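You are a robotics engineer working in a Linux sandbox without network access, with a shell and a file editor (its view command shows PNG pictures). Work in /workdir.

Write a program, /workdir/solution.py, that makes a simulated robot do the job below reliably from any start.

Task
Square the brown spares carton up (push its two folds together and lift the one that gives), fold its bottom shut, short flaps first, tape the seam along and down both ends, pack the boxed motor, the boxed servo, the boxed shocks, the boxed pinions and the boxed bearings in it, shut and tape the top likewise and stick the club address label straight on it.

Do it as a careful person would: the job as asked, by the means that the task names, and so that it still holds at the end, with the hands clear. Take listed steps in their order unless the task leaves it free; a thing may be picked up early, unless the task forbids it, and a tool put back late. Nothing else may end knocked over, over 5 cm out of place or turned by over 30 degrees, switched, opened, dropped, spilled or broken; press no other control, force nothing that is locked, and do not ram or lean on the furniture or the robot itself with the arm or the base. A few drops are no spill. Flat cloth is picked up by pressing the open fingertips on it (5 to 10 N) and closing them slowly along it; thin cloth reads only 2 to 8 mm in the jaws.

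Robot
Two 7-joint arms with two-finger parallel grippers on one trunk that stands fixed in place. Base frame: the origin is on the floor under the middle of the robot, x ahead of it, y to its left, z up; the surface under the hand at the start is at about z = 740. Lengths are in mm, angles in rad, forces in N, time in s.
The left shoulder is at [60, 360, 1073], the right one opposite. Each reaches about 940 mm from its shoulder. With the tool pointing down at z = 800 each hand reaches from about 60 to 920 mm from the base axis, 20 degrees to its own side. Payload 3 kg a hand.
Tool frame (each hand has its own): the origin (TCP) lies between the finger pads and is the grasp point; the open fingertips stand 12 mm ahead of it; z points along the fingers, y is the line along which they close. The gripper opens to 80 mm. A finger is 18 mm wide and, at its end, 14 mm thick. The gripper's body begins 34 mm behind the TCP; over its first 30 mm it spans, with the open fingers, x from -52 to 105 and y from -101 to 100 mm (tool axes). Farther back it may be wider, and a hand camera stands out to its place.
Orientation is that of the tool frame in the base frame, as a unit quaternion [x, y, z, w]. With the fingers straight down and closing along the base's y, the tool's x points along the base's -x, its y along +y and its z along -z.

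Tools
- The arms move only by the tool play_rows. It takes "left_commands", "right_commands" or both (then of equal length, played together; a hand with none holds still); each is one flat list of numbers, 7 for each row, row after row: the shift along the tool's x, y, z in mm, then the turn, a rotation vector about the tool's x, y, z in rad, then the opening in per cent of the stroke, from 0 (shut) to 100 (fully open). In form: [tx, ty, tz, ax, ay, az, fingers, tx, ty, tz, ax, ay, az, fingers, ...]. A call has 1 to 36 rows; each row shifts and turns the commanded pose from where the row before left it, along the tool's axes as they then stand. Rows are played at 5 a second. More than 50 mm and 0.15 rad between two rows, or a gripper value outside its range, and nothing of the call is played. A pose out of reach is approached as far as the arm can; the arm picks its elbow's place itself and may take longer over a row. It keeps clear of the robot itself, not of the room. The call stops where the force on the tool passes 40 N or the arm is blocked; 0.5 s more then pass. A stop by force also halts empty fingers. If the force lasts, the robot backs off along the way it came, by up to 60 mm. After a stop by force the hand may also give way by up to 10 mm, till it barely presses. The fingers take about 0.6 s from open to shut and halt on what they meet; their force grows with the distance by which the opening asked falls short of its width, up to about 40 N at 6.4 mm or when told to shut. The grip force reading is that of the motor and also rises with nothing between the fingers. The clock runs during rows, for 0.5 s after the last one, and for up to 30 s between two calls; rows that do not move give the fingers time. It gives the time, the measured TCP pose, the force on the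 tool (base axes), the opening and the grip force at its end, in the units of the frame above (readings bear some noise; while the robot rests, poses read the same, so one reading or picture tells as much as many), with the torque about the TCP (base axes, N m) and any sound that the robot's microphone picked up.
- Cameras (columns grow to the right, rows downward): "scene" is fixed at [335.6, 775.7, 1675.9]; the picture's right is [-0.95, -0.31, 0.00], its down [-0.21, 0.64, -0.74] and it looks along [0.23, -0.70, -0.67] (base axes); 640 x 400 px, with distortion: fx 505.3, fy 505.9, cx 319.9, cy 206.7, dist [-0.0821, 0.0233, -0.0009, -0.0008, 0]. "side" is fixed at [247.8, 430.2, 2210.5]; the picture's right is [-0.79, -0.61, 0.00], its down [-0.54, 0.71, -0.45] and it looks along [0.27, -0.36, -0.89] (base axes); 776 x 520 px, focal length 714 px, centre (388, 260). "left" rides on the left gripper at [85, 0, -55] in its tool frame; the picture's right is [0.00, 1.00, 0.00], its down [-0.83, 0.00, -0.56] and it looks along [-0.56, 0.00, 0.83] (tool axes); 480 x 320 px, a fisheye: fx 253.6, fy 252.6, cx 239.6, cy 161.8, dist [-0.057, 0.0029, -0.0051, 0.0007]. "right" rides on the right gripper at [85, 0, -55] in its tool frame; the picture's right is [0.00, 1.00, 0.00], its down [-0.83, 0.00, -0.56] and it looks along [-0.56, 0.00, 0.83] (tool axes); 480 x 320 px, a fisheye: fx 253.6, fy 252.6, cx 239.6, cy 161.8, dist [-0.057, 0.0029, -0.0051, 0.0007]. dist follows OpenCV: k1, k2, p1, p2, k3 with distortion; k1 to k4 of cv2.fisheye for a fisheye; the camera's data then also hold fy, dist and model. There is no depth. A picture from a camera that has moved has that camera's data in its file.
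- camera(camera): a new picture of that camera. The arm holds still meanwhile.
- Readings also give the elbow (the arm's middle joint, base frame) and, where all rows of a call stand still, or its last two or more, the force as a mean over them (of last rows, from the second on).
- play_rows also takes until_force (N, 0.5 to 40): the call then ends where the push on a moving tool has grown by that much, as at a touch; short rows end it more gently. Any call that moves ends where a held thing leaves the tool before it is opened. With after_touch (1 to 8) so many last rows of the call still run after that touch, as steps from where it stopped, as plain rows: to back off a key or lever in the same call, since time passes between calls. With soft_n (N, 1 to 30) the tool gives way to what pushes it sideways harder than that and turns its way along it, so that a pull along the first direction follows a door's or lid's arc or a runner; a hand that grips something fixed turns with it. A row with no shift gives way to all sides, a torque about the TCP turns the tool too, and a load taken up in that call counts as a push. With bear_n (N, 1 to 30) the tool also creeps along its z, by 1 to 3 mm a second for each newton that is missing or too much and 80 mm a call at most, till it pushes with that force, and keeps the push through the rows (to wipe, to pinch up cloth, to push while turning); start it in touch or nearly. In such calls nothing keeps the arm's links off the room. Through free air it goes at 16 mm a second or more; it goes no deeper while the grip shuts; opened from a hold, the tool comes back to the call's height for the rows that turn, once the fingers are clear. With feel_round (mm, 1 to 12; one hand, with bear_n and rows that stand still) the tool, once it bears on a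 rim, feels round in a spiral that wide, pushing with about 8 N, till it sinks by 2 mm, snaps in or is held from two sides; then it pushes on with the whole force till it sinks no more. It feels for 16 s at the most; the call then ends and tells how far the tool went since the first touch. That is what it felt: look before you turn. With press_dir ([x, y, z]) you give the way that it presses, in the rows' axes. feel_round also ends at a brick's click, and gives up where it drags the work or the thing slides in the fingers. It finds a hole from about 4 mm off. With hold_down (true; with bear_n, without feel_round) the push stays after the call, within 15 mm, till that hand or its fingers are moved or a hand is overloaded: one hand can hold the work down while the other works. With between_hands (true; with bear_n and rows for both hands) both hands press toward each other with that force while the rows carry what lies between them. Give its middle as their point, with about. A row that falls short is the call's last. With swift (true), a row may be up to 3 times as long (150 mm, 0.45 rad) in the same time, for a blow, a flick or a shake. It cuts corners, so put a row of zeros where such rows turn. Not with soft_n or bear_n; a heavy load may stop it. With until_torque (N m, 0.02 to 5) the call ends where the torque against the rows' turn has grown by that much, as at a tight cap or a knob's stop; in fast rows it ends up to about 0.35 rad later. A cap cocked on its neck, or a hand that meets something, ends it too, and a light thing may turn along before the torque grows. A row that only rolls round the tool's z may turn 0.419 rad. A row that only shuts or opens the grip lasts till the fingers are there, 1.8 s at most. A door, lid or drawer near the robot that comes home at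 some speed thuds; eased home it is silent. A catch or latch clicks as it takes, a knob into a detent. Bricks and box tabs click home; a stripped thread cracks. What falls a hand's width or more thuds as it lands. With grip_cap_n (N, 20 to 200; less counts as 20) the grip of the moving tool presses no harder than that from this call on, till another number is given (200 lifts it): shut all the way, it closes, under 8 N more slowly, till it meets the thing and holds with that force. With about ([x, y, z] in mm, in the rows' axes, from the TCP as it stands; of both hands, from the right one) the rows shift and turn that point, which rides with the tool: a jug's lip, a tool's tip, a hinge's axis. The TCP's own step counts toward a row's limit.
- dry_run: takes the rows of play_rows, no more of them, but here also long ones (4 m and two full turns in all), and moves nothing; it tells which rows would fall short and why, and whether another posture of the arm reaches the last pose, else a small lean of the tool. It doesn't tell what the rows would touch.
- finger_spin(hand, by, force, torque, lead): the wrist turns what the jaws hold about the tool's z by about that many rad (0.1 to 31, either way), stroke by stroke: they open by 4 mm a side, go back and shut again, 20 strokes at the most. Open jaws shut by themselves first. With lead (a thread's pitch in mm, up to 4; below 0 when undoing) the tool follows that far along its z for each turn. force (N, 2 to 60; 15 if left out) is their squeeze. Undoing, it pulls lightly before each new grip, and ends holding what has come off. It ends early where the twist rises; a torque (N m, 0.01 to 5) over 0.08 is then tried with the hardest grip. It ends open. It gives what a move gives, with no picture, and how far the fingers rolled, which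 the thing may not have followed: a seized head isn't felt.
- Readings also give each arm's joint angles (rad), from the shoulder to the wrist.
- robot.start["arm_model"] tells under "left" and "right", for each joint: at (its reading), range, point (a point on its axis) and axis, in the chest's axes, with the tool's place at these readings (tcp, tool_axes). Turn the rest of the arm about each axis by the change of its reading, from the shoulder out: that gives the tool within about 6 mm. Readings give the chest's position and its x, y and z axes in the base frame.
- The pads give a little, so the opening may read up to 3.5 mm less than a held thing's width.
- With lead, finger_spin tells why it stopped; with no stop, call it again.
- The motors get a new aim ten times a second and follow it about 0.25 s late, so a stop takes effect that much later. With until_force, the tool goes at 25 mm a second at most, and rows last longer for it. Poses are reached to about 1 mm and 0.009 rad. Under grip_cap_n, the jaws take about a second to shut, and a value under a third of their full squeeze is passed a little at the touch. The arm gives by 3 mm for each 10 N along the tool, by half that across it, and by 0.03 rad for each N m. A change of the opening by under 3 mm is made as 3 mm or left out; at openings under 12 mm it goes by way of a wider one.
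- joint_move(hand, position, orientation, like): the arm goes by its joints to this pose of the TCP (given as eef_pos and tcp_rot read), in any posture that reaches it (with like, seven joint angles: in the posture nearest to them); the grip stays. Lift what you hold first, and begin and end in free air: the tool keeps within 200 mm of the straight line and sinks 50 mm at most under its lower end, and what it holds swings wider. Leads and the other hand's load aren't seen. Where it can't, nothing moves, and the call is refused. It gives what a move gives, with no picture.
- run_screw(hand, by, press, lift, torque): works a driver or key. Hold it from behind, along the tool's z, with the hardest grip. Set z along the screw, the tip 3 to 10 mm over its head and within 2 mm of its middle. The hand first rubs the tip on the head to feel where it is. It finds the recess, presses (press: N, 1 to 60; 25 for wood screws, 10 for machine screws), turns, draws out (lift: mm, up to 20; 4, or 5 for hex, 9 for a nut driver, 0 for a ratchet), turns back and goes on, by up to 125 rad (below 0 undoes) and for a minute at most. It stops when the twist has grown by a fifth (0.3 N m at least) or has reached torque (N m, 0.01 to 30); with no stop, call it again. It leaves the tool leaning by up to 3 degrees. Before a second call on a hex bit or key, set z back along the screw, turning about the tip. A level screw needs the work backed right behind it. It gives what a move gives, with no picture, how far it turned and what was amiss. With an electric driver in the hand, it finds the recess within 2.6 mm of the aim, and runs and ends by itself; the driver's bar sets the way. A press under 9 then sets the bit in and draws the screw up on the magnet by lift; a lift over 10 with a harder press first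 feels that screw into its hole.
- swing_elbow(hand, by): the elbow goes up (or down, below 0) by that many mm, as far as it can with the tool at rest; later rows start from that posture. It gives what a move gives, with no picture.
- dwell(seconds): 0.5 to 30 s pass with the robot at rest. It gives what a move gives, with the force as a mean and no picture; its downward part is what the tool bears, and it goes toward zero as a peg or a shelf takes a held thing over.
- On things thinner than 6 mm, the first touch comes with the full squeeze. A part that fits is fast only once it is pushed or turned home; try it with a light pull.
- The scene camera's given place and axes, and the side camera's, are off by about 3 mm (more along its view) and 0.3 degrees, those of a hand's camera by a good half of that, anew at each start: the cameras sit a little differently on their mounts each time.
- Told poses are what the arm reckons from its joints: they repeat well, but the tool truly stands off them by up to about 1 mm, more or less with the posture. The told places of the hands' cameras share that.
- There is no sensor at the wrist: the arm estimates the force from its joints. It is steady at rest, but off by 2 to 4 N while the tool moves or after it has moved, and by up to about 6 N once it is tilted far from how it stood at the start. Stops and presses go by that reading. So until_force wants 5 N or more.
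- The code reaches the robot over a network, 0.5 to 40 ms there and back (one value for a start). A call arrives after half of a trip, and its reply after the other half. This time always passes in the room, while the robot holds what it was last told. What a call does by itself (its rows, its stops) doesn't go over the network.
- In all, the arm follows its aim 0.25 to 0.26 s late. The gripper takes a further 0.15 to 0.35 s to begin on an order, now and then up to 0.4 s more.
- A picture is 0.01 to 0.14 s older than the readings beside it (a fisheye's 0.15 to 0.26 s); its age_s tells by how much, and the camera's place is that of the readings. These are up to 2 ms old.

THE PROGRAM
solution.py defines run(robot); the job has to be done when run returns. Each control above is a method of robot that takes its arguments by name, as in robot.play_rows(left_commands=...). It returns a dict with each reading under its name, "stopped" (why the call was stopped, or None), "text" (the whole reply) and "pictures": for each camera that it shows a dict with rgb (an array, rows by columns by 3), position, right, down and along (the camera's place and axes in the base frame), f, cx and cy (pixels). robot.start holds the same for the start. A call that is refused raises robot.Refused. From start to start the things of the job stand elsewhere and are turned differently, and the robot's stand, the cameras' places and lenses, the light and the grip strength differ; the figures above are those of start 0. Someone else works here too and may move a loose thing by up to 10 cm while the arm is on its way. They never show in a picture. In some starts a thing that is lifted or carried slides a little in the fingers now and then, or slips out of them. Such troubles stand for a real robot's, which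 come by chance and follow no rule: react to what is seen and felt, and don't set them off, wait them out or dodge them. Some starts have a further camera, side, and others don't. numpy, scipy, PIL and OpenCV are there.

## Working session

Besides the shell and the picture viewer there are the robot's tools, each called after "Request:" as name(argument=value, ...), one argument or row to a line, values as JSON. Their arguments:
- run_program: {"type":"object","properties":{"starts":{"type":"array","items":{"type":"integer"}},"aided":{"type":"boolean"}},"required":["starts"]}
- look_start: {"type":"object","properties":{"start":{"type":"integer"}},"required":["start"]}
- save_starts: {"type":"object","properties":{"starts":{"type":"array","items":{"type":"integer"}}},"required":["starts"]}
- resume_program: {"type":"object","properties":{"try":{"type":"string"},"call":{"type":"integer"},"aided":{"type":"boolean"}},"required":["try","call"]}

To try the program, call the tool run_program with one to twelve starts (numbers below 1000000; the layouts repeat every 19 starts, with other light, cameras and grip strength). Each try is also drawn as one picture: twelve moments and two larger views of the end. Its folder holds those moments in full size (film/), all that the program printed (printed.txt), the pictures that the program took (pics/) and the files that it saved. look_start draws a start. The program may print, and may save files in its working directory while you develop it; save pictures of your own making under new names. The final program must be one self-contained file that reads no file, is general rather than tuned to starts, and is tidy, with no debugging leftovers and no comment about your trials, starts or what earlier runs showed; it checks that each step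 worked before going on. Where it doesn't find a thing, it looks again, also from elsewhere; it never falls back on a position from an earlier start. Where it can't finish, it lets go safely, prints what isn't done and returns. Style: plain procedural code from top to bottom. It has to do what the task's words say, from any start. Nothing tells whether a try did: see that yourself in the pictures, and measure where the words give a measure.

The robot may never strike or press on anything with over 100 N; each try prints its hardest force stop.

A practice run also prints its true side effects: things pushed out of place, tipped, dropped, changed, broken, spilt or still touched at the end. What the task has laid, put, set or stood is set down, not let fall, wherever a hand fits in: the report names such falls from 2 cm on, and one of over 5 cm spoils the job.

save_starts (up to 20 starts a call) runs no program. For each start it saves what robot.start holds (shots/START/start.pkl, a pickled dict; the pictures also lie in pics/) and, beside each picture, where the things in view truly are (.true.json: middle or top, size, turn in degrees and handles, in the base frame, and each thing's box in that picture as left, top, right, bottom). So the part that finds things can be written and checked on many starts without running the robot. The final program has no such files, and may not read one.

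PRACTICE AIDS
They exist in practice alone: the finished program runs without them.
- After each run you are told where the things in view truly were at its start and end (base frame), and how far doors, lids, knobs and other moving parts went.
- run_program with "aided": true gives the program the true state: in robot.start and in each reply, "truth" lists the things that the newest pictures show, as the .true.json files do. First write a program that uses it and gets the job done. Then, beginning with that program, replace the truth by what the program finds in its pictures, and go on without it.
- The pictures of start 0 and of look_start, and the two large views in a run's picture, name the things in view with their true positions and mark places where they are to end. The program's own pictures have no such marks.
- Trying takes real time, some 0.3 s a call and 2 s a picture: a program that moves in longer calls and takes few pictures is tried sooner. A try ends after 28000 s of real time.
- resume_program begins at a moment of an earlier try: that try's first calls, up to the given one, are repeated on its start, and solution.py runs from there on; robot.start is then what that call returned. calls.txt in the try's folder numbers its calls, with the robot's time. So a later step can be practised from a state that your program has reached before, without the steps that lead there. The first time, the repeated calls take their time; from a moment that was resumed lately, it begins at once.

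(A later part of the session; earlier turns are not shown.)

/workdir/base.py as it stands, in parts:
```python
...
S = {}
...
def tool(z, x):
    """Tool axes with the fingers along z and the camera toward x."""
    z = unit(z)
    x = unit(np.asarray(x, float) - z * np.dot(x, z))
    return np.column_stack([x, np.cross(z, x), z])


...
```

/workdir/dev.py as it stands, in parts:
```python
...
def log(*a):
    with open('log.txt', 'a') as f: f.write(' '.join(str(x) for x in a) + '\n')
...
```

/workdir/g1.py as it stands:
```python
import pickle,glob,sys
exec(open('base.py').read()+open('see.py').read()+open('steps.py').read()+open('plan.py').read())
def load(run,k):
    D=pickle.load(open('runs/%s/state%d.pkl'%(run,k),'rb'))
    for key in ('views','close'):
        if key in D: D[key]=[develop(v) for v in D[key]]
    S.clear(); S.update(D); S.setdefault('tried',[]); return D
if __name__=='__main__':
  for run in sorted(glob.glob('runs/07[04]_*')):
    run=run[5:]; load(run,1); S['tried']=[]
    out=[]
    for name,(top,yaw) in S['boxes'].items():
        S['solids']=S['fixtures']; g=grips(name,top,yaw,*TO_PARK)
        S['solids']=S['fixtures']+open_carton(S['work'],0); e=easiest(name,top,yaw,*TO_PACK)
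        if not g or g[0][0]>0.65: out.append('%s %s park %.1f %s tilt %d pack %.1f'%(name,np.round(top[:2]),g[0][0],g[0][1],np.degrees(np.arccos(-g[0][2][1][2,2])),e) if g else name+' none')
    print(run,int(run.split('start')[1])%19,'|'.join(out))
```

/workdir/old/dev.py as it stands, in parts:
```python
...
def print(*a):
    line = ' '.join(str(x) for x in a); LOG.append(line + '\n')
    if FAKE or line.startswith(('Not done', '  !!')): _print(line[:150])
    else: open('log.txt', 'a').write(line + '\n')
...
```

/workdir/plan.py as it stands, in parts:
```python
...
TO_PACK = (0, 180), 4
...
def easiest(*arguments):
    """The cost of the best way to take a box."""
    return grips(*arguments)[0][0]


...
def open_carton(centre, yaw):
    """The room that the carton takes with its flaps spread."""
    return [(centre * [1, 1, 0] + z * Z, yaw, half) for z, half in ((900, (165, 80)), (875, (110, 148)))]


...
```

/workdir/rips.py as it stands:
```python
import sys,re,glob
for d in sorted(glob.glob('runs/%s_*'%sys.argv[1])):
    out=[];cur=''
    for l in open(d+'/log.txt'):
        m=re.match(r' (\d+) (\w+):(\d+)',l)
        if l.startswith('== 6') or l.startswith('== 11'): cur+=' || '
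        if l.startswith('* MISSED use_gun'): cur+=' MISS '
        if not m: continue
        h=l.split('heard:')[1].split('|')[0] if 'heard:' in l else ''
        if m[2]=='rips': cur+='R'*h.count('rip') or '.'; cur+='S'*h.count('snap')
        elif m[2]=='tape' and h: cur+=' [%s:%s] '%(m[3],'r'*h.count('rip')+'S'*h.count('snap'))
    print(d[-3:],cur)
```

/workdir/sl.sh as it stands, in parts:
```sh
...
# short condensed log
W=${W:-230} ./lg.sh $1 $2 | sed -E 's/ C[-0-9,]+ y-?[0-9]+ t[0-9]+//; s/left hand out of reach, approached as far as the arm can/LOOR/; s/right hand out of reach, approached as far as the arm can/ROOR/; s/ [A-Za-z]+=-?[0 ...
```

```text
start 184: the program ran to its end; ended at 1074 s after 577 calls; force stops 0; side effects: boxed motor was let fall 2 cm into its place; boxed servo was let fall 3 cm into its place; picture: runs/091_start184/film.png
truly, at the start (base frame, mm): brown spares carton middle [617.0, 10.0, 742.0], turned -54.0 degrees; boxed motor middle [679.0, 224.0, 760.0], turned 166.0 degrees; brown spares carton inside top [581.0, -16.0, 813.0], turned -54.0 degrees; boxed servo middle [783.0, 115.0, 753.0], turned -28.0 degrees; boxed shocks middle [833.0, 205.0, 751.0], turned -139.0 degrees; boxed pinions middle [832.0, 33.0, 750.0], turned 174.0 degrees; boxed bearings middle [507.0, 160.0, 752.0], turned -79.0 degrees; club address label middle [931.0, 213.0, 815.0], turned -77.0 degrees; rear left buggy wheel middle [633.0, 465.0, 802.0], turned to -0.0 degrees (shut 0.0, open 360.0); long stick pack middle [678.0, 369.0, 752.0], turned 0.0 degrees; blue battery strap middle [698.0, 305.0, 747.0], turned 0.0 degrees; brown spares carton back bottom flap middle [629.0, -154.0, 751.0], turned to 0.0 degrees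 (shut 90.0, open 0.0); brown spares carton front bottom flap middle [547.0, -41.0, 742.0], turned to 0.0 degrees (shut 90.0, open 0.0); brown spares carton left bottom flap middle [533.0, -14.0, 748.0], turned to 0.0 degrees (shut 90.0, open 0.0); brown spares carton left wall middle [600.0, 34.0, 748.0], turned to 2.0 degrees (shut 90.0, open 0.0); brown spares carton right bottom flap middle [650.0, -177.0, 744.0], turned to -0.0 degrees (shut 90.0, open 0.0)
truly, at the end (base frame, mm): brown spares carton middle [556.0, -150.0, 792.0], turned 179.0 degrees; boxed motor middle [557.0, -117.0, 765.0], turned 90.0 degrees; brown spares carton inside top [558.0, -78.0, 748.0], turned 179.0 degrees; boxed servo middle [557.0, -63.0, 756.0], turned -91.0 degrees; boxed shocks middle [557.0, -61.0, 780.0], turned -91.0 degrees; boxed pinions middle [557.0, -112.0, 795.0], turned 180.0 degrees; boxed bearings middle [556.0, -59.0, 803.0], turned -1.0 degrees; club address label middle [559.0, -52.0, 845.0], turned -91.0 degrees; brown spares carton front top flap middle [557.0, -114.0, 843.0], turned to 90.2 degrees (shut 90.0, open 0.0); orange towel middle [457.0, -509.0, 760.0], its own corners [[472.0, -517.0, 743.0], [547.0, -444.0, 743.0], [494.0, -435.0, 775.0], [480.0, -663.0, 759.0]], 29% lying open; brown spares carton back top flap middle [556.0, -42.0, 843.0], turned to 90.3 degrees (shut 90.0, open 0.0); brown spares carton right top flap middle [490.0, -76.0, 839.0], turned to 90.0 degrees (shut 90.0, open 0.0); brown spares carton back wall middle [556.0, -6.0, 792.0], turned to 91.3 degrees (shut 90.0, open 0.0); yellow capped oil middle [686.0, -482.0, 791.0], turned -90.0 degrees; brown spares carton left top flap middle [622.0, -80.0, 839.0], turned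 to 90.0 degrees (shut 90.0, open 0.0); rear left buggy wheel middle [633.0, 465.0, 802.0], turned to -0.0 degrees (shut 0.0, open 360.0)
truly, parts that move: rear left buggy wheel turns from 0 (shut) to 360 (open) degrees: -0 at the start, -0 to -0 on the way, -0 at the end; brown spares carton back bottom flap turns from 90 (shut) to 0 (open) degrees: 0 at the start, -93.4 to 90.4 on the way, 90 at the end; brown spares carton front bottom flap turns from 90 (shut) to 0 (open) degrees: 0 at the start, -93.1 to 90.4 on the way, 90 at the end; brown spares carton left bottom flap turns from 90 (shut) to 0 (open) degrees: 0 at the start, 0 to 146.4 on the way, 89.7 at the end; brown spares carton left wall turns from 90 (shut) to 0 (open) degrees: 2 at the start, 2 to 122.2 on the way, 88.7 at the end; brown spares carton right bottom flap turns from 90 (shut) to 0 (open) degrees: -0 at the start, -0 to 145.4 on the way, 89.7 at the end; brown spares carton back wall turns from 90 (shut) to 0 (open) degrees: 178 at the start, 46.7 to 178 on the way, 91.3 at the end; brown spares carton right wall turns from 90 (shut) to 0 (open) degrees: 2 at the start, 2 to 133.3 on the way, 88.7 at the end

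start 185: the program ran to its end; ended at 1237 s after 654 calls; force stops 1, the hardest at 40 N; side effects: boxed motor was let fall 3 cm into its place; boxed servo was let fall 2 cm into its place; picture: runs/091_start185/film.png
truly, at the start (base frame, mm): brown spares carton middle [596.0, -179.0, 742.0], turned -102.0 degrees; boxed motor middle [651.0, 68.0, 760.0], turned 166.0 degrees; brown spares carton inside top [552.0, -170.0, 813.0], turned -102.0 degrees; boxed servo middle [446.0, -32.0, 753.0], turned -113.0 degrees; boxed shocks middle [681.0, -21.0, 751.0], turned 115.0 degrees; boxed pinions middle [583.0, -11.0, 750.0], turned -76.0 degrees; boxed bearings middle [759.0, -114.0, 752.0], turned 88.0 degrees; club address label middle [806.0, 46.0, 815.0], turned -87.0 degrees; brown spares carton back bottom flap middle [483.0, -298.0, 751.0], turned to 0.0 degrees (shut 90.0, open 0.0); red finned motor clamp middle [732.0, 157.0, 757.0], turned -90.0 degrees; blue battery strap middle [598.0, 155.0, 747.0], turned 0.0 degrees; brown spares carton right bottom flap middle [480.0, -329.0, 744.0], turned to -0.0 degrees (shut 90.0, open 0.0); brown spares carton back wall middle [567.0, -316.0, 751.0], turned to 178.0 degrees (shut 90.0, open 0.0); silver buggy motor middle [712.0, 221.0, 758.0], turned 0.0 degrees; rear right buggy wheel middle [707.0, 315.0, 802.0], turned to -0.0 degrees (shut 0.0, open 360.0); long stick pack middle [578.0, 219.0, 752.0], turned 0.0 degrees
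truly, at the end (base frame, mm): brown spares carton middle [561.0, -246.0, 792.0], turned 177.0 degrees; boxed motor middle [561.0, -214.0, 765.0], turned 87.0 degrees; brown spares carton inside top [565.0, -174.0, 748.0], turned 177.0 degrees; boxed servo middle [566.0, -160.0, 758.0], turned -93.0 degrees; boxed shocks middle [564.0, -158.0, 782.0], turned -94.0 degrees; boxed pinions middle [561.0, -211.0, 795.0], turned 177.0 degrees; boxed bearings middle [563.0, -161.0, 805.0], turned 176.0 degrees; club address label middle [562.0, -145.0, 845.0], turned -94.0 degrees; rear left buggy wheel middle [533.0, 315.0, 802.0], turned to 1.1 degrees (shut 0.0, open 360.0); brown spares carton front top flap middle [563.0, -210.0, 843.0], turned to 90.3 degrees (shut 90.0, open 0.0); long stick pack middle [578.0, 219.0, 752.0], turned 0.0 degrees; blue battery strap middle [598.0, 155.0, 747.0], turned 0.0 degrees; red tape gun middle [629.0, -489.0, 769.0], turned 0.0 degrees; brown spares carton back top flap middle [563.0, -138.0, 843.0], turned to 90.2 degrees (shut 90.0, open 0.0); yellow capped oil middle [586.0, -632.0, 791.0], turned -90.0 degrees; brown spares carton back wall middle [565.0, -102.0, 792.0], turned to 91.5 degrees (shut 90.0, open 0.0)
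truly, parts that move: brown spares carton back bottom flap turns from 90 (shut) to 0 (open) degrees: 0 at the start, -92.6 to 90.3 on the way, 90 at the end; brown spares carton right bottom flap turns from 90 (shut) to 0 (open) degrees: -0 at the start, -0 to 146.2 on the way, 89.7 at the end; brown spares carton back wall turns from 90 (shut) to 0 (open) degrees: 178 at the start, 46.1 to 178 on the way, 91.5 at the end; rear right buggy wheel turns from 0 (shut) to 360 (open) degrees: -0 at the start, -0.2 to -0 on the way, -0.2 at the end; rear left buggy wheel turns from 0 (shut) to 360 (open) degrees: -0 at the start, -0 to 1.3 on the way, 1.1 at the end; brown spares carton back top flap turns from 90 (shut) to 0 (open) degrees: 0 at the start, -119.2 to 90.4 on the way, 90.2 at the end; brown spares carton left wall turns from 90 (shut) to 0 (open) degrees: 2 at the start, 2 to 97.9 on the way, 88.5 at the end; brown spares carton left top flap turns from 90 (shut) to 0 (open) degrees: 0 at the start, -84.1 to 152.8 on the way, 92.1 at the end

start 186: the program ran to its end; ended at 2248 s after 1077 calls; force stops 2, the hardest at 40 N; side effects: boxed motor was let fall 2 cm into its place; boxed servo was let fall 2 cm into its place; boxed shocks was let fall 2 cm into its place; picture: runs/091_start186/film.png
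truly, at the start (base frame, mm): boxed motor middle [652.0, 113.0, 760.0], turned -123.0 degrees; brown spares carton inside top [514.0, 4.0, 813.0], turned 163.0 degrees; boxed servo middle [551.0, 191.0, 753.0], turned -69.0 degrees; boxed shocks middle [410.0, 191.0, 751.0], turned 15.0 degrees; boxed pinions middle [674.0, -18.0, 750.0], turned 155.0 degrees; boxed bearings middle [706.0, -174.0, 752.0], turned 137.0 degrees; club address label middle [802.0, 149.0, 815.0], turned -92.0 degrees; rear left buggy wheel middle [533.0, 415.0, 802.0], turned to -0.0 degrees (shut 0.0, open 360.0); long stick pack middle [578.0, 319.0, 752.0], turned 0.0 degrees; rear right buggy wheel middle [707.0, 415.0, 802.0], turned to -0.0 degrees (shut 0.0, open 360.0); brown spares carton left top flap middle [506.0, -126.0, 748.0], turned to 0.0 degrees (shut 90.0, open 0.0); blue battery strap middle [598.0, 255.0, 747.0], turned 0.0 degrees; brown spares carton front top flap middle [476.0, -121.0, 742.0], turned to 0.0 degrees (shut 90.0, open 0.0); silver buggy motor middle [712.0, 321.0, 758.0], turned 0.0 degrees; brown spares carton left wall middle [530.0, -47.0, 748.0], turned to 2.0 degrees (shut 90.0, open 0.0); red finned motor clamp middle [732.0, 257.0, 757.0], turned -90.0 degrees
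truly, at the end (base frame, mm): brown spares carton middle [566.0, -126.0, 792.0], turned 178.0 degrees; boxed motor middle [566.0, -92.0, 765.0], turned -91.0 degrees; brown spares carton inside top [568.0, -54.0, 748.0], turned 178.0 degrees; boxed servo middle [566.0, -33.0, 756.0], turned -92.0 degrees; boxed shocks middle [566.0, -34.0, 780.0], turned 88.0 degrees; boxed pinions middle [566.0, -95.0, 795.0], turned 179.0 degrees; boxed bearings middle [566.0, -39.0, 803.0], turned -1.0 degrees; club address label middle [571.0, -24.0, 845.0], turned -92.0 degrees; rear left buggy wheel middle [533.0, 415.0, 802.0], turned to -0.0 degrees (shut 0.0, open 360.0); brown spares carton back top flap middle [564.0, -18.0, 843.0], turned to 90.3 degrees (shut 90.0, open 0.0); long stick pack middle [578.0, 319.0, 752.0], turned 0.0 degrees; blue battery strap middle [598.0, 255.0, 747.0], turned 0.0 degrees; brown spares carton back wall middle [565.0, 18.0, 792.0], turned to 92.4 degrees (shut 90.0, open 0.0); yellow capped oil middle [586.0, -532.0, 791.0], turned -90.0 degrees; brown spares carton right top flap middle [499.0, -51.0, 839.0], turned to 90.0 degrees (shut 90.0, open 0.0); brown spares carton front top flap middle [567.0, -90.0, 843.0], turned to 90.3 degrees (shut 90.0, open 0.0)
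truly, parts that move: rear left buggy wheel turns from 0 (shut) to 360 (open) degrees: -0 at the start, -0 to -0 on the way, -0 at the end; rear right buggy wheel turns from 0 (shut) to 360 (open) degrees: -0 at the start, -0 to -0 on the way, -0 at the end; brown spares carton left top flap turns from 90 (shut) to 0 (open) degrees: 0 at the start, -84.5 to 148.9 on the way, 90.1 at the end; brown spares carton front top flap turns from 90 (shut) to 0 (open) degrees: 0 at the start, -121.8 to 90.3 on the way, 90.3 at the end; brown spares carton left wall turns from 90 (shut) to 0 (open) degrees: 2 at the start, 2 to 134.2 on the way, 87.6 at the end; brown spares carton left bottom flap turns from 90 (shut) to 0 (open) degrees: 0 at the start, 0 to 143.1 on the way, 89.7 at the end; brown spares carton front bottom flap turns from 90 (shut) to 0 (open) degrees: 0 at the start, -94.1 to 90.4 on the way, 90 at the end; brown spares carton back bottom flap turns from 90 (shut) to 0 (open) degrees: 0 at the start, -92.9 to 90.4 on the way, 90 at the end

start 187: the program ran to its end; ended at 1093 s after 581 calls; force stops 1, the hardest at 40 N; side effects: boxed shocks was let fall 2 cm into its place; picture: runs/091_start187/film.png
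truly, at the start (base frame, mm): brown spares carton middle [601.0, -69.0, 742.0], turned -77.0 degrees; boxed motor middle [566.0, 166.0, 760.0], turned -83.0 degrees; brown spares carton inside top [557.0, -78.0, 813.0], turned -77.0 degrees; boxed servo middle [479.0, 73.0, 753.0], turned 162.0 degrees; boxed shocks middle [440.0, 202.0, 751.0], turned -61.0 degrees; boxed pinions middle [582.0, 81.0, 750.0], turned -78.0 degrees; boxed bearings middle [648.0, 80.0, 752.0], turned 15.0 degrees; club address label middle [807.0, 199.0, 815.0], turned -101.0 degrees; brown spares carton back wall middle [631.0, -205.0, 751.0], turned to 178.0 degrees (shut 90.0, open 0.0); brown spares carton back top flap middle [716.0, -186.0, 751.0], turned to 0.0 degrees (shut 90.0, open 0.0); brown spares carton back bottom flap middle [547.0, -224.0, 751.0], turned to 0.0 degrees (shut 90.0, open 0.0); brown spares carton right bottom flap middle [557.0, -253.0, 744.0], turned to -0.0 degrees (shut 90.0, open 0.0); red tape gun middle [669.0, -383.0, 769.0], turned 10.0 degrees; rear left buggy wheel middle [533.0, 415.0, 802.0], turned to -0.0 degrees (shut 0.0, open 360.0); brown spares carton front top flap middle [685.0, -50.0, 742.0], turned to 0.0 degrees (shut 90.0, open 0.0); brown spares carton left wall middle [594.0, -39.0, 748.0], turned to 2.0 degrees (shut 90.0, open 0.0)
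truly, at the end (base frame, mm): brown spares carton middle [558.0, -149.0, 792.0], turned 179.0 degrees; boxed motor middle [559.0, -115.0, 763.0], turned -90.0 degrees; brown spares carton inside top [559.0, -77.0, 748.0], turned 179.0 degrees; boxed servo middle [560.0, -63.0, 756.0], turned -92.0 degrees; boxed shocks middle [559.0, -65.0, 780.0], turned -92.0 degrees; boxed pinions middle [560.0, -116.0, 793.0], turned 0.0 degrees; boxed bearings middle [559.0, -60.0, 803.0], turned -1.0 degrees; club address label middle [561.0, -49.0, 845.0], turned -91.0 degrees; rear left buggy wheel middle [533.0, 415.0, 802.0], turned to -0.0 degrees (shut 0.0, open 360.0); brown spares carton front top flap middle [559.0, -113.0, 843.0], turned to 90.3 degrees (shut 90.0, open 0.0); long stick pack middle [578.0, 319.0, 752.0], turned 0.0 degrees; blue battery strap middle [598.0, 255.0, 747.0], turned 0.0 degrees; yellow capped oil middle [586.0, -532.0, 791.0], turned -90.0 degrees; brown spares carton back top flap middle [559.0, -41.0, 843.0], turned to 90.3 degrees (shut 90.0, open 0.0); brown spares carton right top flap middle [493.0, -76.0, 839.0], turned to 90.2 degrees (shut 90.0, open 0.0); brown spares carton back wall middle [560.0, -5.0, 792.0], turned to 90.5 degrees (shut 90.0, open 0.0)
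truly, parts that move: brown spares carton back wall turns from 90 (shut) to 0 (open) degrees: 178 at the start, 45.9 to 178 on the way, 90.5 at the end; brown spares carton back top flap turns from 90 (shut) to 0 (open) degrees: 0 at the start, -122.8 to 90.4 on the way, 90.3 at the end; brown spares carton back bottom flap turns from 90 (shut) to 0 (open) degrees: 0 at the start, -94.9 to 90.3 on the way, 90 at the end; brown spares carton right bottom flap turns from 90 (shut) to 0 (open) degrees: -0 at the start, -0 to 143.8 on the way, 89.7 at the end; rear left buggy wheel turns from 0 (shut) to 360 (open) degrees: -0 at the start, -0 to -0 on the way, -0 at the end; brown spares carton front top flap turns from 90 (shut) to 0 (open) degrees: 0 at the start, -121.9 to 90.4 on the way, 90.3 at the end; brown spares carton left wall turns from 90 (shut) to 0 (open) degrees: 2 at the start, 2 to 134.1 on the way, 89.5 at the end; brown spares carton left top flap turns from 90 (shut) to 0 (open) degrees: 0 at the start, -84.5 to 150.2 on the way, 90.8 at the end

start 188: the program ran to its end; ended at 1183 s after 622 calls; force stops 0; side effects: boxed servo was let fall 4 cm into its place; picture: runs/091_start188/film.png
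truly, at the start (base frame, mm): brown spares carton middle [639.0, -156.0, 742.0], turned -116.0 degrees; boxed motor middle [552.0, 56.0, 760.0], turned -169.0 degrees; brown spares carton inside top [599.0, -137.0, 813.0], turned -116.0 degrees; boxed servo middle [427.0, 53.0, 753.0], turned 144.0 degrees; boxed shocks middle [427.0, 147.0, 751.0], turned 110.0 degrees; boxed pinions middle [631.0, 36.0, 750.0], turned 55.0 degrees; boxed bearings middle [816.0, 30.0, 752.0], turned -1.0 degrees; club address label middle [824.0, 154.0, 815.0], turned -109.0 degrees; red finned motor clamp middle [732.0, 207.0, 757.0], turned -90.0 degrees; brown spares carton back top flap middle [656.0, -320.0, 751.0], turned to 0.0 degrees (shut 90.0, open 0.0); brown spares carton back wall middle [578.0, -282.0, 751.0], turned to 178.0 degrees (shut 90.0, open 0.0); blue battery strap middle [598.0, 205.0, 747.0], turned 0.0 degrees; silver buggy motor middle [712.0, 271.0, 758.0], turned 0.0 degrees; brown spares carton right top flap middle [639.0, -345.0, 744.0], turned to -0.0 degrees (shut 90.0, open 0.0); rear right buggy wheel middle [707.0, 365.0, 802.0], turned to -0.0 degrees (shut 0.0, open 360.0); brown spares carton right wall middle [565.0, -309.0, 744.0], turned to 2.0 degrees (shut 90.0, open 0.0)
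truly, at the end (base frame, mm): brown spares carton middle [547.0, -184.0, 792.0], turned 177.0 degrees; boxed motor middle [546.0, -147.0, 765.0], turned -93.0 degrees; brown spares carton inside top [551.0, -113.0, 748.0], turned 177.0 degrees; boxed servo middle [547.0, -93.0, 758.0], turned 87.0 degrees; boxed shocks middle [550.0, -96.0, 782.0], turned 87.0 degrees; boxed pinions middle [547.0, -150.0, 795.0], turned 179.0 degrees; boxed bearings middle [549.0, -97.0, 805.0], turned -4.0 degrees; club address label middle [549.0, -85.0, 845.0], turned -93.0 degrees; brown spares carton back top flap middle [547.0, -76.0, 843.0], turned to 90.3 degrees (shut 90.0, open 0.0); long stick pack middle [578.0, 269.0, 752.0], turned 0.0 degrees; brown spares carton front top flap middle [549.0, -149.0, 843.0], turned to 90.3 degrees (shut 90.0, open 0.0); blue battery strap middle [598.0, 205.0, 747.0], turned 0.0 degrees; yellow capped oil middle [586.0, -582.0, 791.0], turned -92.0 degrees; brown spares carton back wall middle [549.0, -41.0, 792.0], turned to 92.7 degrees (shut 90.0, open 0.0); brown spares carton right top flap middle [482.0, -107.0, 839.0], turned to 91.0 degrees (shut 90.0, open 0.0); blue capped oil middle [586.0, -638.0, 791.0], turned -90.0 degrees
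truly, parts that move: brown spares carton back top flap turns from 90 (shut) to 0 (open) degrees: 0 at the start, -123.6 to 90.4 on the way, 90.3 at the end; brown spares carton back wall turns from 90 (shut) to 0 (open) degrees: 178 at the start, 45.9 to 178 on the way, 92.7 at the end; brown spares carton right top flap turns from 90 (shut) to 0 (open) degrees: -0 at the start, -84.9 to 150.7 on the way, 91 at the end; rear right buggy wheel turns from 0 (shut) to 360 (open) degrees: -0 at the start, -0 to -0 on the way, -0 at the end; brown spares carton right wall turns from 90 (shut) to 0 (open) degrees: 2 at the start, 2 to 134.1 on the way, 87.3 at the end; rear left buggy wheel turns from 0 (shut) to 360 (open) degrees: -0 at the start, -0 to -0 on the way, -0 at the end; brown spares carton left wall turns from 90 (shut) to 0 (open) degrees: 2 at the start, 2 to 123 on the way, 87.3 at the end; brown spares carton left bottom flap turns from 90 (shut) to 0 (open) degrees: 0 at the start, 0 to 147.6 on the way, 89.7 at the end

start 189: the program ran to its end; ended at 1561 s after 845 calls; force stops 0; side effects: boxed servo was let fall 2 cm into its place; boxed shocks was let fall 2 cm into its place; picture: runs/091_start189/film.png
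truly, at the start (base frame, mm): boxed motor middle [468.0, 131.0, 760.0], turned 0.0 degrees; brown spares carton inside top [603.0, -23.0, 813.0], turned -163.0 degrees; boxed servo middle [573.0, 121.0, 753.0], turned -104.0 degrees; boxed shocks middle [772.0, 62.0, 751.0], turned -119.0 degrees; boxed pinions middle [649.0, 137.0, 750.0], turned 96.0 degrees; boxed bearings middle [832.0, -40.0, 752.0], turned 56.0 degrees; club address label middle [871.0, 142.0, 815.0], turned -91.0 degrees; rear left buggy wheel middle [583.0, 415.0, 802.0], turned to -0.0 degrees (shut 0.0, open 360.0); long stick pack middle [628.0, 319.0, 752.0], turned 0.0 degrees; blue battery strap middle [648.0, 255.0, 747.0], turned 0.0 degrees; rear right buggy wheel middle [757.0, 415.0, 802.0], turned to -0.0 degrees (shut 0.0, open 360.0); silver buggy motor middle [762.0, 321.0, 758.0], turned 0.0 degrees; brown spares carton back top flap middle [507.0, -189.0, 751.0], turned to 0.0 degrees (shut 90.0, open 0.0); red finned motor clamp middle [782.0, 257.0, 757.0], turned -90.0 degrees; brown spares carton right top flap middle [477.0, -194.0, 744.0], turned to -0.0 degrees (shut 90.0, open 0.0); brown spares carton back wall middle [482.0, -106.0, 751.0], turned to 178.0 degrees (shut 90.0, open 0.0)
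truly, at the end (base frame, mm): brown spares carton middle [540.0, -146.0, 792.0], turned 174.0 degrees; boxed motor middle [542.0, -111.0, 765.0], turned 84.0 degrees; brown spares carton inside top [548.0, -74.0, 748.0], turned 174.0 degrees; boxed servo middle [543.0, -57.0, 758.0], turned -96.0 degrees; boxed shocks middle [547.0, -59.0, 782.0], turned 84.0 degrees; boxed pinions middle [539.0, -115.0, 795.0], turned 174.0 degrees; boxed bearings middle [545.0, -60.0, 805.0], turned -6.0 degrees; club address label middle [554.0, -48.0, 845.0], turned -95.0 degrees; brown spares carton front top flap middle [544.0, -110.0, 843.0], turned to 90.2 degrees (shut 90.0, open 0.0); brown spares carton back top flap middle [546.0, -38.0, 843.0], turned to 90.3 degrees (shut 90.0, open 0.0); brown spares carton back wall middle [549.0, -2.0, 792.0], turned to 92.7 degrees (shut 90.0, open 0.0); long stick pack middle [628.0, 319.0, 752.0], turned 0.0 degrees; brown spares carton right top flap middle [479.0, -65.0, 839.0], turned to 90.0 degrees (shut 90.0, open 0.0); blue battery strap middle [648.0, 255.0, 747.0], turned 0.0 degrees; yellow capped oil middle [636.0, -532.0, 791.0], turned -90.0 degrees; orange towel middle [407.0, -559.0, 760.0], its own corners [[422.0, -566.0, 743.0], [497.0, -494.0, 743.0], [444.0, -485.0, 775.0], [430.0, -713.0, 759.0]], 29% lying open
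truly, parts that move: rear left buggy wheel turns from 0 (shut) to 360 (open) degrees: -0 at the start, -0 to -0 on the way, -0 at the end; rear right buggy wheel turns from 0 (shut) to 360 (open) degrees: -0 at the start, -0 to -0 on the way, -0 at the end; brown spares carton back top flap turns from 90 (shut) to 0 (open) degrees: 0 at the start, -120 to 90.4 on the way, 90.3 at the end; brown spares carton right top flap turns from 90 (shut) to 0 (open) degrees: -0 at the start, -85 to 149.1 on the way, 90 at the end; brown spares carton back wall turns from 90 (shut) to 0 (open) degrees: 178 at the start, 46.4 to 178 on the way, 92.7 at the end; brown spares carton front top flap turns from 90 (shut) to 0 (open) degrees: 0 at the start, -123.6 to 90.3 on the way, 90.2 at the end; brown spares carton left top flap turns from 90 (shut) to 0 (open) degrees: 0 at the start, -84.4 to 146.8 on the way, 90 at the end; brown spares carton left wall turns from 90 (shut) to 0 (open) degrees: 2 at the start, 2 to 133.6 on the way, 87.3 at the end
```

```bash
cd /workdir; for d in runs/091_*; do echo -n "${d: -3}:$(cat $d/printed.txt | tr '\n' ' ' | cut -c1-150)/$(grep -c MISSED $d/log.txt) "; done; echo; python3 rips.py 091 | cut -c1-230; cat > ms.sh <<'E'
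#!/bin/bash
# misses and force stops of runs
for d in "$@"; do echo -n "${d: -3}: "; grep -E '^==|MISSED|passed its limit|left the tool|SLID' $d/log.txt | grep -v 'MISSED.*row' | sed -E 's/^== ([0-9]+).*/<\1>/; s/^ ([0-9]+) ([a-z_]+:[0-9]+).*passed its limit.*/\1@\2 FORCE;/; s/^ ([0-9]+) ([a-z_]+:[0-9]+).*left the tool.*/\1@\2 slip;/; s/^\* MISSED (.*)/\1;/; s/something is under the fingers/UNDER/; s/the fingers hold nothing/EMPTY/; s/the box has moved/MOVED/; s/the box had to be moved first/REPARK/' | tr '\n' ' ' | sed -E 's/(<[0-9]+> )+(<[0-9]+>)/\2/g'; echo; done
E
chmod +x ms.sh; ./ms.sh runs/091_*
```

```text
178:/3 179:/4 180:/3 181:/4 182:/5 183:/7 184:/0 185:/1 186:/10 187:/1 188:/3 189:/7 
178  || ...R..R....R [18:r]  [23:r]  [29:rrr] R..R...R [37:S]  || ....R..R.....R [18:r]  [23:r]  [29:rrr] R.R....R [37:S] 
179  || .R.R.....R [18:r]  [23:r]  [29:rrr] R..R....R || ....R..R....R [18:r]  [23:r]  [29:rrr] R.R....R [37:S] 
180  || ...R..R....R [18:r]  [23:r]  [29:rrr] R..R....R [37:S]  ||  MISS ..R..R....R [18:r]  [23:rr]  [29:rrr] .R.R....R [37:S] 
181  || ....R.......RR [18:r]  [23:rr]  [29:rrr] R.R...R || ..R........... MISS ..RRS.RS.....R [15:r]  [23:rr]  [29:rrr] R.R...R
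182  || ..R.R.....R [18:r]  [23:r]  [29:rrr] R..R....R [37:S]  || R..R...R [18:r]  [23:r]  [29:rrr] .R..R....R [37:S] 
183  || .....R..R....R [18:r]  [23:r]  [29:rrr] R..R....R [37:S]  || ..R..R....R [18:r]  [23:rr]  [29:rrr] R..R....R [37:S] 
184  || ....R..R.....R [18:r]  [23:rr]  [29:rrr] R.R....R [37:S]  || ...R..R.....R [18:r]  [23:rr]  [29:rrr] R.R....R [37:S] 
185  || ....R..R.....R [18:r]  [23:rr]  [29:rrr] R.R....R [37:S]  || ...R..R....R [18:r]  [23:r]  [29:rrr] R..R....R [37:S] 
186  ||  MISS .....R...R.....R [18:r]  [23:rr]  [29:rrr] R.R....R || ....R..R.....R [18:r]  [23:r]  [29:rrr] R.R....R [37:S] 
187  || ....R..R....R [18:r]  [23:r]  [29:rrr] R..R....R [37:S]  || ....R.R....R [18:r]  [23:r]  [29:rrr] R..R....R [37:S] 
188  || .R..R....R [18:r]  [23:rr]  [29:rrr] ..R..R....R [37:S]  || R.....R.R [18:r]  [23:r]  [29:rrr] R..R....R [37:S] 
189  ||  MISS R..R....R [18:r]  [23:r]  [29:rrr] ...R..R....R [37:S]  || ..R..R....R [18:r]  [23:r]  [29:rrr] .R..R...R [37:S] 
178: <9> pack_box UNDER; pack_box MOVED; pack_box REPARK; <12> 
179: <1> park EMPTY; park MOVED; <9> pack_box REPARK; pack_box REPARK; <12> 
180: <1> park EMPTY; park MOVED; <11> 498@take_gun:11 slip; <12> 
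181: <6> 211@drag:5 FORCE; 229@drag:5 FORCE; <9> pack_box REPARK; <11> use_gun the tape does not follow the roller; <12> 
182: <1> park MOVED; <9> pack_box REPARK; pack_box REPARK; pack_box REPARK; pack_box out of reach; <12> 
183: <6> 235@drag:5 FORCE; 263@drag:5 FORCE; <9> pack_box REPARK; pack_box EMPTY; pack_box MOVED; pack_box out of reach; pack_box REPARK; <12> 
184: <12> 
185: <11> 558@drag:5 FORCE; <12> 
186: <1> 80@pick:9 slip; <6> 226@take_gun:12 FORCE; fetch_gun the fingers have not met what they are to slide; fetch_gun the fingers have not met what they are to slide; 442@hang_gun:6 slip; 468@drag:5 FORCE; 598@put_gun:6 slip; <9> pack_box out of reach; pack_box REPARK; pack_box REPARK; <12> 
187: <4> 148@spread:8 FORCE; <12> 
188: <1> 21@put:2 slip; park MOVED; <6> * SLID 85 <9> pack_box REPARK; <11> * SLID 70 <12> 
189: <6> 220@take_gun:11 slip; <9> pack_box REPARK; pack_box REPARK; 565@put:2 slip; pack_box MOVED; pack_box REPARK; 629@pick:9 slip; <12> 
```

```bash
cd /workdir; for s in 179 182 189; do echo "--- $s"; awk '/^== 9 /,/^== 10 /' runs/091_start$s/log.txt | grep '^\*\|!! [^s]' | grep -v '^\* carton' | sed -E 's/\[\] err None//; s/ L.*!!//; s/approached as far as the arm can//' | cut -c1-150 | head -40; done; cat > p2.py <<'E'
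exec(open('g1.py').read().split("if __name__")[0])
for run in sys.argv[1:]:
  for k in (2,9):
    load(run,k); S['solids']=S['fixtures']+open_carton(*((S['work'],0) if k==2 else S['carton']))
    print(run,k,len(S['views']),S['parked'],' '.join('%s %s %.1f'%(n[:2],np.int32(t[:2]),easiest(n,t,y,*TO_PACK)) for n,(t,y) in S['boxes'].items()))
E
python3 p2.py 091_start179 091_start181 091_start182 091_start183 091_start186 091_start188 091_start189
```

```text
--- 179
* boxed motor [431. 427.] 0 0.86 
* hover pick left [431. 427. 778.] tilt 0 cam 180 clash 0
* boxed servo [390. 348.] 0 0.94 
* hover pick left [390. 348. 767.] tilt 0 cam 0 clash 0
* boxed shocks [429. 286.] 135 0.88 
* hover pick left [429. 286. 758.] tilt 0 cam 135 clash 0
* boxed pinions [369. 137.] -1 0.87 
* hover pick left [369. 137. 758.] tilt 0 cam -1 clash 0
* boxed bearings [ 356. -295.] 90 0.78 
* boxed bearings [ 359. -296.] 90 0.65 
* hover pick right [ 359. -296.  758.] tilt 14 cam 0 clash 0
* MISSED pack_box the box had to be moved first
* boxed bearings [ 356. -285.] 90 0.77 
* boxed bearings [ 359. -285.] 90 0.68 
* hover pick right [ 359. -285.  758.] tilt 14 cam 0 clash 0
* MISSED pack_box the box had to be moved first
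* boxed bearings [ 411. -376.] 45 0.59 
* boxed bearings [ 415. -378.] 42 0.71 
* hover pick right [ 415. -378.  760.] tilt 28 cam -138 clash 0
--- 182
* boxed motor [473. 141.] 47 0.89 
* boxed motor [470. 142.] 46 0.89 
* hover pick left [470. 142. 770.] tilt 14 cam 136 clash 4
* MISSED pack_box the box had to be moved first
* boxed motor [433. 253.] 45 0.92 
* hover pick left [433. 253. 778.] tilt 0 cam 45 clash 0
* boxed servo [401.  71.] 0 0.9 
* boxed servo [401.  72.] 0 0.91 
* hover pick left [401.  72. 758.] tilt 0 cam 90 clash 2
* MISSED pack_box the box had to be moved first
* boxed servo [472. 140.] 0 0.9 
* hover pick left [472. 140. 767.] tilt 0 cam 0 clash 0
* boxed shocks [ 730. -351.] 135 0.95 
* hover pick right [ 730. -351.  758.] tilt 0 cam -45 clash 0
* boxed pinions [391. 162.] 1 0.84 
* hover pick left [391. 162. 758.] tilt 0 cam 1 clash 0
* boxed bearings [ 389. -516.] 135 0.75 
* boxed bearings [ 390. -519.] 135 0.81 
* hover pick right [ 390. -519.  758.] tilt 14 cam -135 clash 2
* MISSED pack_box the box had to be moved first
 505 look_at_box:7 right hand out of reach, : row 10 (row 10: joint 4 at its end (1 is at the shoulder); short by 15.0 mm and 0.122 rad)
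* MISSED pack_box out of reach
* boxed bearings [ 388. -517.] 134 0.89 
* hover pick right [ 388. -517.  760.] tilt 14 cam 134 clash 2
--- 189
* boxed motor [380. 164.] 0 0.94 
* boxed motor [380. 164.] 0 0.94 
* hover pick left [380. 164. 770.] tilt 14 cam 0 clash 3
* MISSED pack_box the box had to be moved first
* boxed motor [449. 487.] 134 0.92 
* hover pick left [449. 487. 778.] tilt 0 cam 134 clash 0
* boxed servo [527. 326.] 0 0.55 
* boxed servo [519. 332.] -2 0.78 
* boxed servo [530. 331.] 0 0.89 
* hover pick left [530. 331. 758.] tilt 0 cam 180 clash 10
* MISSED pack_box the box had to be moved first
* boxed servo [438. 484.] 0 0.9 
* hover pick left [438. 484. 767.] tilt 0 cam 180 clash 0
* boxed shocks [511. 417.] 2 0.94 
* hover pick left [511. 417. 758.] tilt 0 cam -178 clash 0
 565 put:2 heard: thud|stopped in row 12 (left hand): the held thing left the tool; the commanded pose is now the measured one
* MISSED pack_box stopped in row 12 (left hand): the held thing left the tool; the commanded pose is now the measured 
* boxed shocks None 0 0 
* boxed shocks [524.  98.] 112 0.87 
* MISSED pack_box the box has moved
* boxed shocks [527.  95.] 112 0.95 
* boxed shocks [527.  98.] 113 0.93 
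* hover slide left [535.  96. 781.] tilt 36 cam 79 clash 15
* MISSED pack_box the box had to be moved first
* boxed shocks [487. 162.] 112 0.95 
* hover pick left [487. 162. 758.] tilt 14 cam 112 clash 0
* MISSED pack_box stopped in row 5 (left hand): the held thing left the tool; the commanded pose is now the measured o
* boxed shocks [481. 157.] 114 0.95 
* hover pick left [481. 157. 758.] tilt 0 cam 114 clash 0
* boxed pinions [465. 279.] 45 0.82 
* hover pick left [465. 279. 758.] tilt 0 cam 45 clash 0
* boxed bearings [379. 263.] -1 0.87 
* hover pick left [379. 263. 760.] tilt 0 cam -1 clash 1
091_start179 2 11 ['pinions', 'shocks', 'servo', 'motor', 'bearings'] mo [430 425] 0.2 se [390 345] 0.4 sh [430 285] 0.2 pi [370 135] 0.2 be [ 360 -294] 7.6
091_start179 9 11 ['pinions', 'shocks', 'servo', 'motor', 'bearings'] mo [430 425] 0.2 se [390 345] 0.4 sh [430 285] 0.2 pi [370 135] 0.2 be [ 360 -294] 7.6
091_start181 2 10 ['pinions', 'servo', 'shocks', 'motor', 'bearings'] mo [460 382] 0.2 se [450 222] 5.2 sh [400 292] 0.2 pi [390 172] 0.2 be [ 320 -307] 1.5
091_start181 9 10 ['pinions', 'servo', 'shocks', 'motor', 'bearings'] mo [460 382] 0.2 se [450 222] 5.2 sh [400 292] 0.2 pi [390 172] 0.2 be [ 320 -307] 1.5
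091_start182 2 5 ['pinions', 'shocks', 'motor', 'servo', 'bearings'] mo [470 140] 9.2 se [400  70] 6.9 sh [ 730 -350] 2.3 pi [390 160] 3.9 be [ 390 -520] 6.2
091_start182 9 5 ['pinions', 'shocks', 'motor', 'servo', 'bearings'] mo [470 140] 9.2 se [400  70] 8.2 sh [ 730 -350] 2.3 pi [390 160] 3.9 be [ 390 -520] 6.2
091_start183 2 9 ['pinions', 'bearings', 'shocks', 'servo', 'motor'] mo [660 150] 0.3 se [390 290] 0.2 sh [350 160] 0.2 pi [410 210] 0.2 be [470 280] 0.2
091_start183 9 5 ['pinions', 'bearings', 'shocks', 'servo', 'motor'] mo [660 150] 7.3 se [390 290] 5.9 sh [350 160] 4.6 pi [410 210] 7.9 be [470 280] 6.2
091_start186 2 10 ['pinions', 'bearings', 'motor', 'shocks', 'servo'] mo [420 440] 0.2 se [400 530] 0.2 sh [360 190] 0.2 pi [450 320] 0.2 be [390 370] 0.4
091_start186 9 5 ['pinions', 'bearings', 'motor', 'shocks', 'servo'] mo [420 440] 15.2 se [400 530] 9.6 sh [360 190] 4.8 pi [450 320] 1.2 be [390 370] 3.1
091_start188 2 7 ['shocks', 'servo', 'motor', 'pinions', 'bearings'] mo [470 245] 3.2 se [370  95] 0.9 sh [420 175] 3.2 pi [400 325] 0.2 be [410 405] 0.2
091_start188 9 7 ['shocks', 'servo', 'motor', 'pinions', 'bearings'] mo [470 245] 3.2 se [370  95] 0.9 sh [420 175] 3.2 pi [400 325] 0.2 be [410 405] 0.2
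091_start189 2 10 ['pinions', 'motor', 'servo', 'shocks', 'bearings'] mo [380 160] 0.2 se [520 330] 0.2 sh [510 420] 0.2 pi [460 280] 0.2 be [380 260] 0.3
091_start189 9 5 ['pinions', 'motor', 'servo', 'shocks', 'bearings'] mo [380 160] 7.9 se [520 330] 17.9 sh [510 420] 13.9 pi [460 280] 4.2 be [380 260] 9.9
```

```bash
cd /workdir; for s in 181:6 183:6 185:11; do echo "--- $s"; awk "/^== ${s#*:} /,/^== $((${s#*:}+1)) /" runs/091_start${s%:*}/log.txt | grep '^\* red\|^\* hover\|drag:[35]' | sed -E 's/\[\] err None//; s/ err None//; s/ L[^ ]* w[^ ]*//; s/the force on the tool//; s/\(right hand\)//; s/; the commanded.*//; s/\(the readings.*//; s/changed by as much as was asked/touch/' | cut -c1-110 | head -24; done; grep -n '^2\(09\|10\|11\)\b' runs/091_start181/calls.txt | cut -c1-300
```

```text
--- 181:6
* red tape gun [ 612. -441.] 11 0.89 [1]
* hover slide right [ 648. -425.  810.] tilt 0 cam 75 clash 0
 210 drag:3 R1,0,3 w0.0  !! stopped in row 20 :  touch
 211 drag:5 R2,-2,0 w0.0  !! stopped in row 4 :  passed its limit at 40 N 
* red tape gun [ 613. -437.] 13 0.88 [1]
* hover slide right [ 648. -420.  810.] tilt 0 cam 120 clash 0
 228 drag:3 R0,-1,2 w0.0  !! stopped in row 21 :  touch
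 229 drag:5 R2,0,3 w0.0  !! stopped in row 3 :  passed its limit at 40 N 
* red tape gun [ 614. -437.] 13 0.89 [1]
* hover slide right [ 658. -423.  814.] tilt 26 cam 87 clash 0
 246 drag:3 R0,0,1 w0.0  !! stopped in row 20 :  touch
 247 drag:5 R2,-2,7 w0.0  
* red tape gun [ 606. -400.] 13 0.83 [1]
* red tape gun [ 607. -400.] 13 0.84 [1]
--- 183:6
* red tape gun [ 614. -468.] 11 0.89 [1]
* hover slide right [ 657. -455.  814.] tilt 26 cam 88 clash 2
 191 drag:3 R0,0,-2 w0.0  !! stopped in row 20 :  touch
 192 drag:5 R1,-2,2 w0.0  
* red tape gun [ 608. -432.] 15 0.84 [1]
* hover slide right [ 642. -414.  810.] tilt 0 cam 75 clash 0
 208 drag:3 R0,0,-2 w0.0  !! stopped in row 20 :  touch
 209 drag:5 R0,-3,6 w0.0  
* red tape gun [ 597. -398.] 14 0.8 [1]
* red tape gun [ 601. -399.] 14 0.9 [1]
* hover slide right [ 636. -381.  810.] tilt 0 cam 165 clash 0
 234 drag:3 R1,0,0 w0.0  !! stopped in row 20 :  touch
 235 drag:5 R-1,-1,2 w9.9  !! stopped in row 2 :  passed its limit at 40 N 
* red tape gun [ 597. -398.] 14 0.79 [1]
* red tape gun [ 601. -399.] 14 0.9 [1]
* hover slide right [ 636. -381.  810.] tilt 0 cam -165 clash 0
 262 drag:3 R1,0,-2 w0.0  !! stopped in row 20 :  touch
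 263 drag:5 R-3,-1,2 w0.0  !! stopped in row 3 :  passed its limit at 40 N 
* red tape gun [ 599. -398.] 14 0.81 [1]
* red tape gun [ 604. -398.] 14 0.9 [1]
* hover slide right [ 633. -389.  812.] tilt 14 cam 179 clash 0
 290 drag:3 R0,-2,-1 w0.0  !! stopped in row 20 :  touch
 291 drag:5 R-4,-2,5 w0.0  
* red tape gun [ 702. -363.] 14 0.86 [1]
--- 185:11
* red tape gun [ 621. -492.] 1 0.89 [1]
* red tape gun [ 623. -495.] 1 0.92 [1]
* hover slide right [ 661. -486.  810.] tilt 0 cam 75 clash 0
 557 drag:3 R0,0,2 w0.0  !! stopped in row 21 :  touch
 558 drag:5 R0,0,0 w10.1  !! stopped in row 4 :  passed its limit at 40 N 
* red tape gun [ 624. -496.] 0 0.91 [1]
* hover slide right [ 662. -488.  810.] tilt 0 cam 105 clash 0
 575 drag:3 R-1,-2,4 w0.0  !! stopped in row 19 :  touch
 576 drag:5 R2,-5,7 w0.0  
* red tape gun [ 624. -460.] 2 0.88 [1]
* red tape gun [ 624. -460.] 2 0.88 [1]
* hover fetch_gun right [ 489. -482.  769.] tilt 0 cam -178 clash 2
* red tape gun [ 628. -494.] 0 0.86 [1]
209:209 469.9 s play_rows
210:210 474.4 s play_rows
211:211 475.6 s play_rows
```

```bash
cd /workdir; cat > gl.sh <<'E'
#!/bin/bash
# gun log: run stage
awk "/^== $2 /,/^== $(($2+1)) /" runs/$1/log.txt | grep '^\* red\|^\* hover\|!! [sh]\|SLID\|MISSED.*finger' | grep -v 'drag:3.*asked' | sed -E 's/\[\] err None//; s/ err None//; s/ L[^ ]* w[^ ]*//; s/the force on the tool//; s/\(right hand\)//; s/; the commanded.*//; s/\(the readings.*//; s/changed by as much as was asked/touch/; s/red tape //' | cut -c1-110
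E
chmod +x gl.sh; ./gl.sh 091_start186 6; grep -E '^ 22[2-9] ' runs/091_start186/log.txt | cut -c1-110; grep -E '^ 14[6-9] ' runs/091_start187/log.txt | cut -c1-110
```

```text
* gun [ 651. -369.] 13 0.88 [1]
 226 take_gun:12 R-1,-2,3 w0.0  !! stopped in row 7 (left hand):  passed its limit at 40 N 
* gun [ 601. -245.] -106 0.21 [0]
* gun [ 572. -288.] -68 0.37 [0]
* gun [ 583. -244.] -84 0.45 [0]
* hover slide right [ 592. -285.  867.] tilt 36 cam -78 clash 7
* gun [ 574. -269.] -78 0.36 [0]
* gun [ 574. -269.] -78 0.36 [0]
* gun [ 549. -239.] -62 0.48 [0]
* hover slide right [ 573. -272.  868.] tilt 36 cam 140 clash 3
* MISSED fetch_gun the fingers have not met what they are to slide
* gun [ 574. -270.] -78 0.36 [0]
* gun [ 574. -270.] -78 0.36 [0]
* gun [ 548. -238.] -63 0.45 [0]
* hover slide right [ 572. -270.  868.] tilt 36 cam 87 clash 4
* MISSED fetch_gun the fingers have not met what they are to slide
* gun [ 574. -269.] -78 0.36 [0]
* gun [ 574. -269.] -78 0.36 [0]
* gun [ 549. -239.] -62 0.48 [0]
* hover slide right [ 578. -273.  864.] tilt 14 cam -118 clash 4
* gun [ 535. -293.] -64 0.47 [0]
* gun [ 536. -291.] -64 0.71 [0]
* hover slide right [ 548. -324.  864.] tilt 26 cam -149 clash 14
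* gun [ 602. -275.] -46 0.73 [-1]
* gun [ 602. -275.] -46 0.73 [-1]
* hover slide right [ 622. -309.  810.] tilt 0 cam 90 clash 0
* gun [ 652. -358.] -46 0.8 [-1]
* gun [ 652. -358.] -46 0.8 [-1]
* hover fetch_gun right [ 571. -248.  769.] tilt 0 cam -46 clash 0
 442 hang_gun:6 R0,1,-2 w0.0  !! stopped in row 18 : the held thing left the tool
* gun [ 522. -357.] 44 0.01 [0]
* gun [ 502. -372.] 20 0.6 [1]
* hover slide right [ 535. -351.  810.] tilt 0 cam 0 clash 0
 468 drag:5 R0,1,-1 w0.0  !! stopped in row 3 :  passed its limit at 40 N 
* gun [ 527. -353.] 44 0.02 [0]
* gun [ 504. -371.] 20 0.61 [1]
* hover slide right [ 536. -350.  810.] tilt 0 cam 90 clash 0
* gun [ 588. -304.] 19 0.54 [1]
* gun [ 587. -304.] 19 0.89 [1]
* hover fetch_gun right [ 466. -366.  769.] tilt 0 cam -161 clash 0
* gun [ 654. -334.] -1 0.88 [1]
 598 put_gun:6 R-2,-1,4 w0.0  !! stopped in row 5 : the held thing left the tool
* gun [ 499. -251.] 178 0.0 [0]
* gun [ 444. -240.] 180 0.71 [0]
* hover slide right [ 405. -239.  861.] tilt 0 cam 15 clash 21
* gun None 0 0 [1]
* gun [ 444. -326.] -180 0.42 [0]
* hover slide right [ 404. -333.  868.] tilt 36 cam 21 clash 27
* gun None 0 0 [1]
* gun [ 442. -231.] 164 0.82 [1]
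* hover slide right [ 404. -229.  810.] tilt 0 cam 0 clash 0
* gun [ 511. -332.] 164 0.16 [1]
* gun [ 498. -327.] 164 0.83 [1]
* hover fetch_gun right [ 632. -346.  769.] tilt 0 cam -16 clash 0
* gun [ 659. -333.] 0 0.88 [1]
 222 take_gun:8 L-2,2,17 w50.5 R1,1,0 w44.0  
 223 take_gun:9 L-2,2,17 w50.5 R1,0,0 w44.0  
 224 take_gun:10 L-2,2,16 w50.5 R1,1,0 w21.9  
 225 take_gun:11 L-3,2,17 w50.5 R0,0,-4 w21.9  
 226 take_gun:12 L-1,2,6 w51.3 R-1,-2,3 w0.0  !! stopped in row 7 (left hand): the force on the tool passed it
 227 retrace:4 L-1,1,6 w51.6 R-1,0,3 w0.0  
 228 draw_back:6 L-1,1,6 w51.6 R-1,0,3 w50.2  
 229 draw_back:8 L1,2,0 w52.1 R-1,0,0 w50.2  
 146 spread:6 L-1,2,-1 w79.9 R3,0,0 w79.6  
 147 spread:7 L-1,0,-1 w79.9 R3,0,1 w79.6  
 148 spread:8 L-1,-1,2 w79.9 R4,3,3 w79.6  !! stopped in row 5 (right hand): the force on the tool passed its 
 149 retrace:4 L-2,2,-4 w79.9 R-1,-4,18 w79.9  
```

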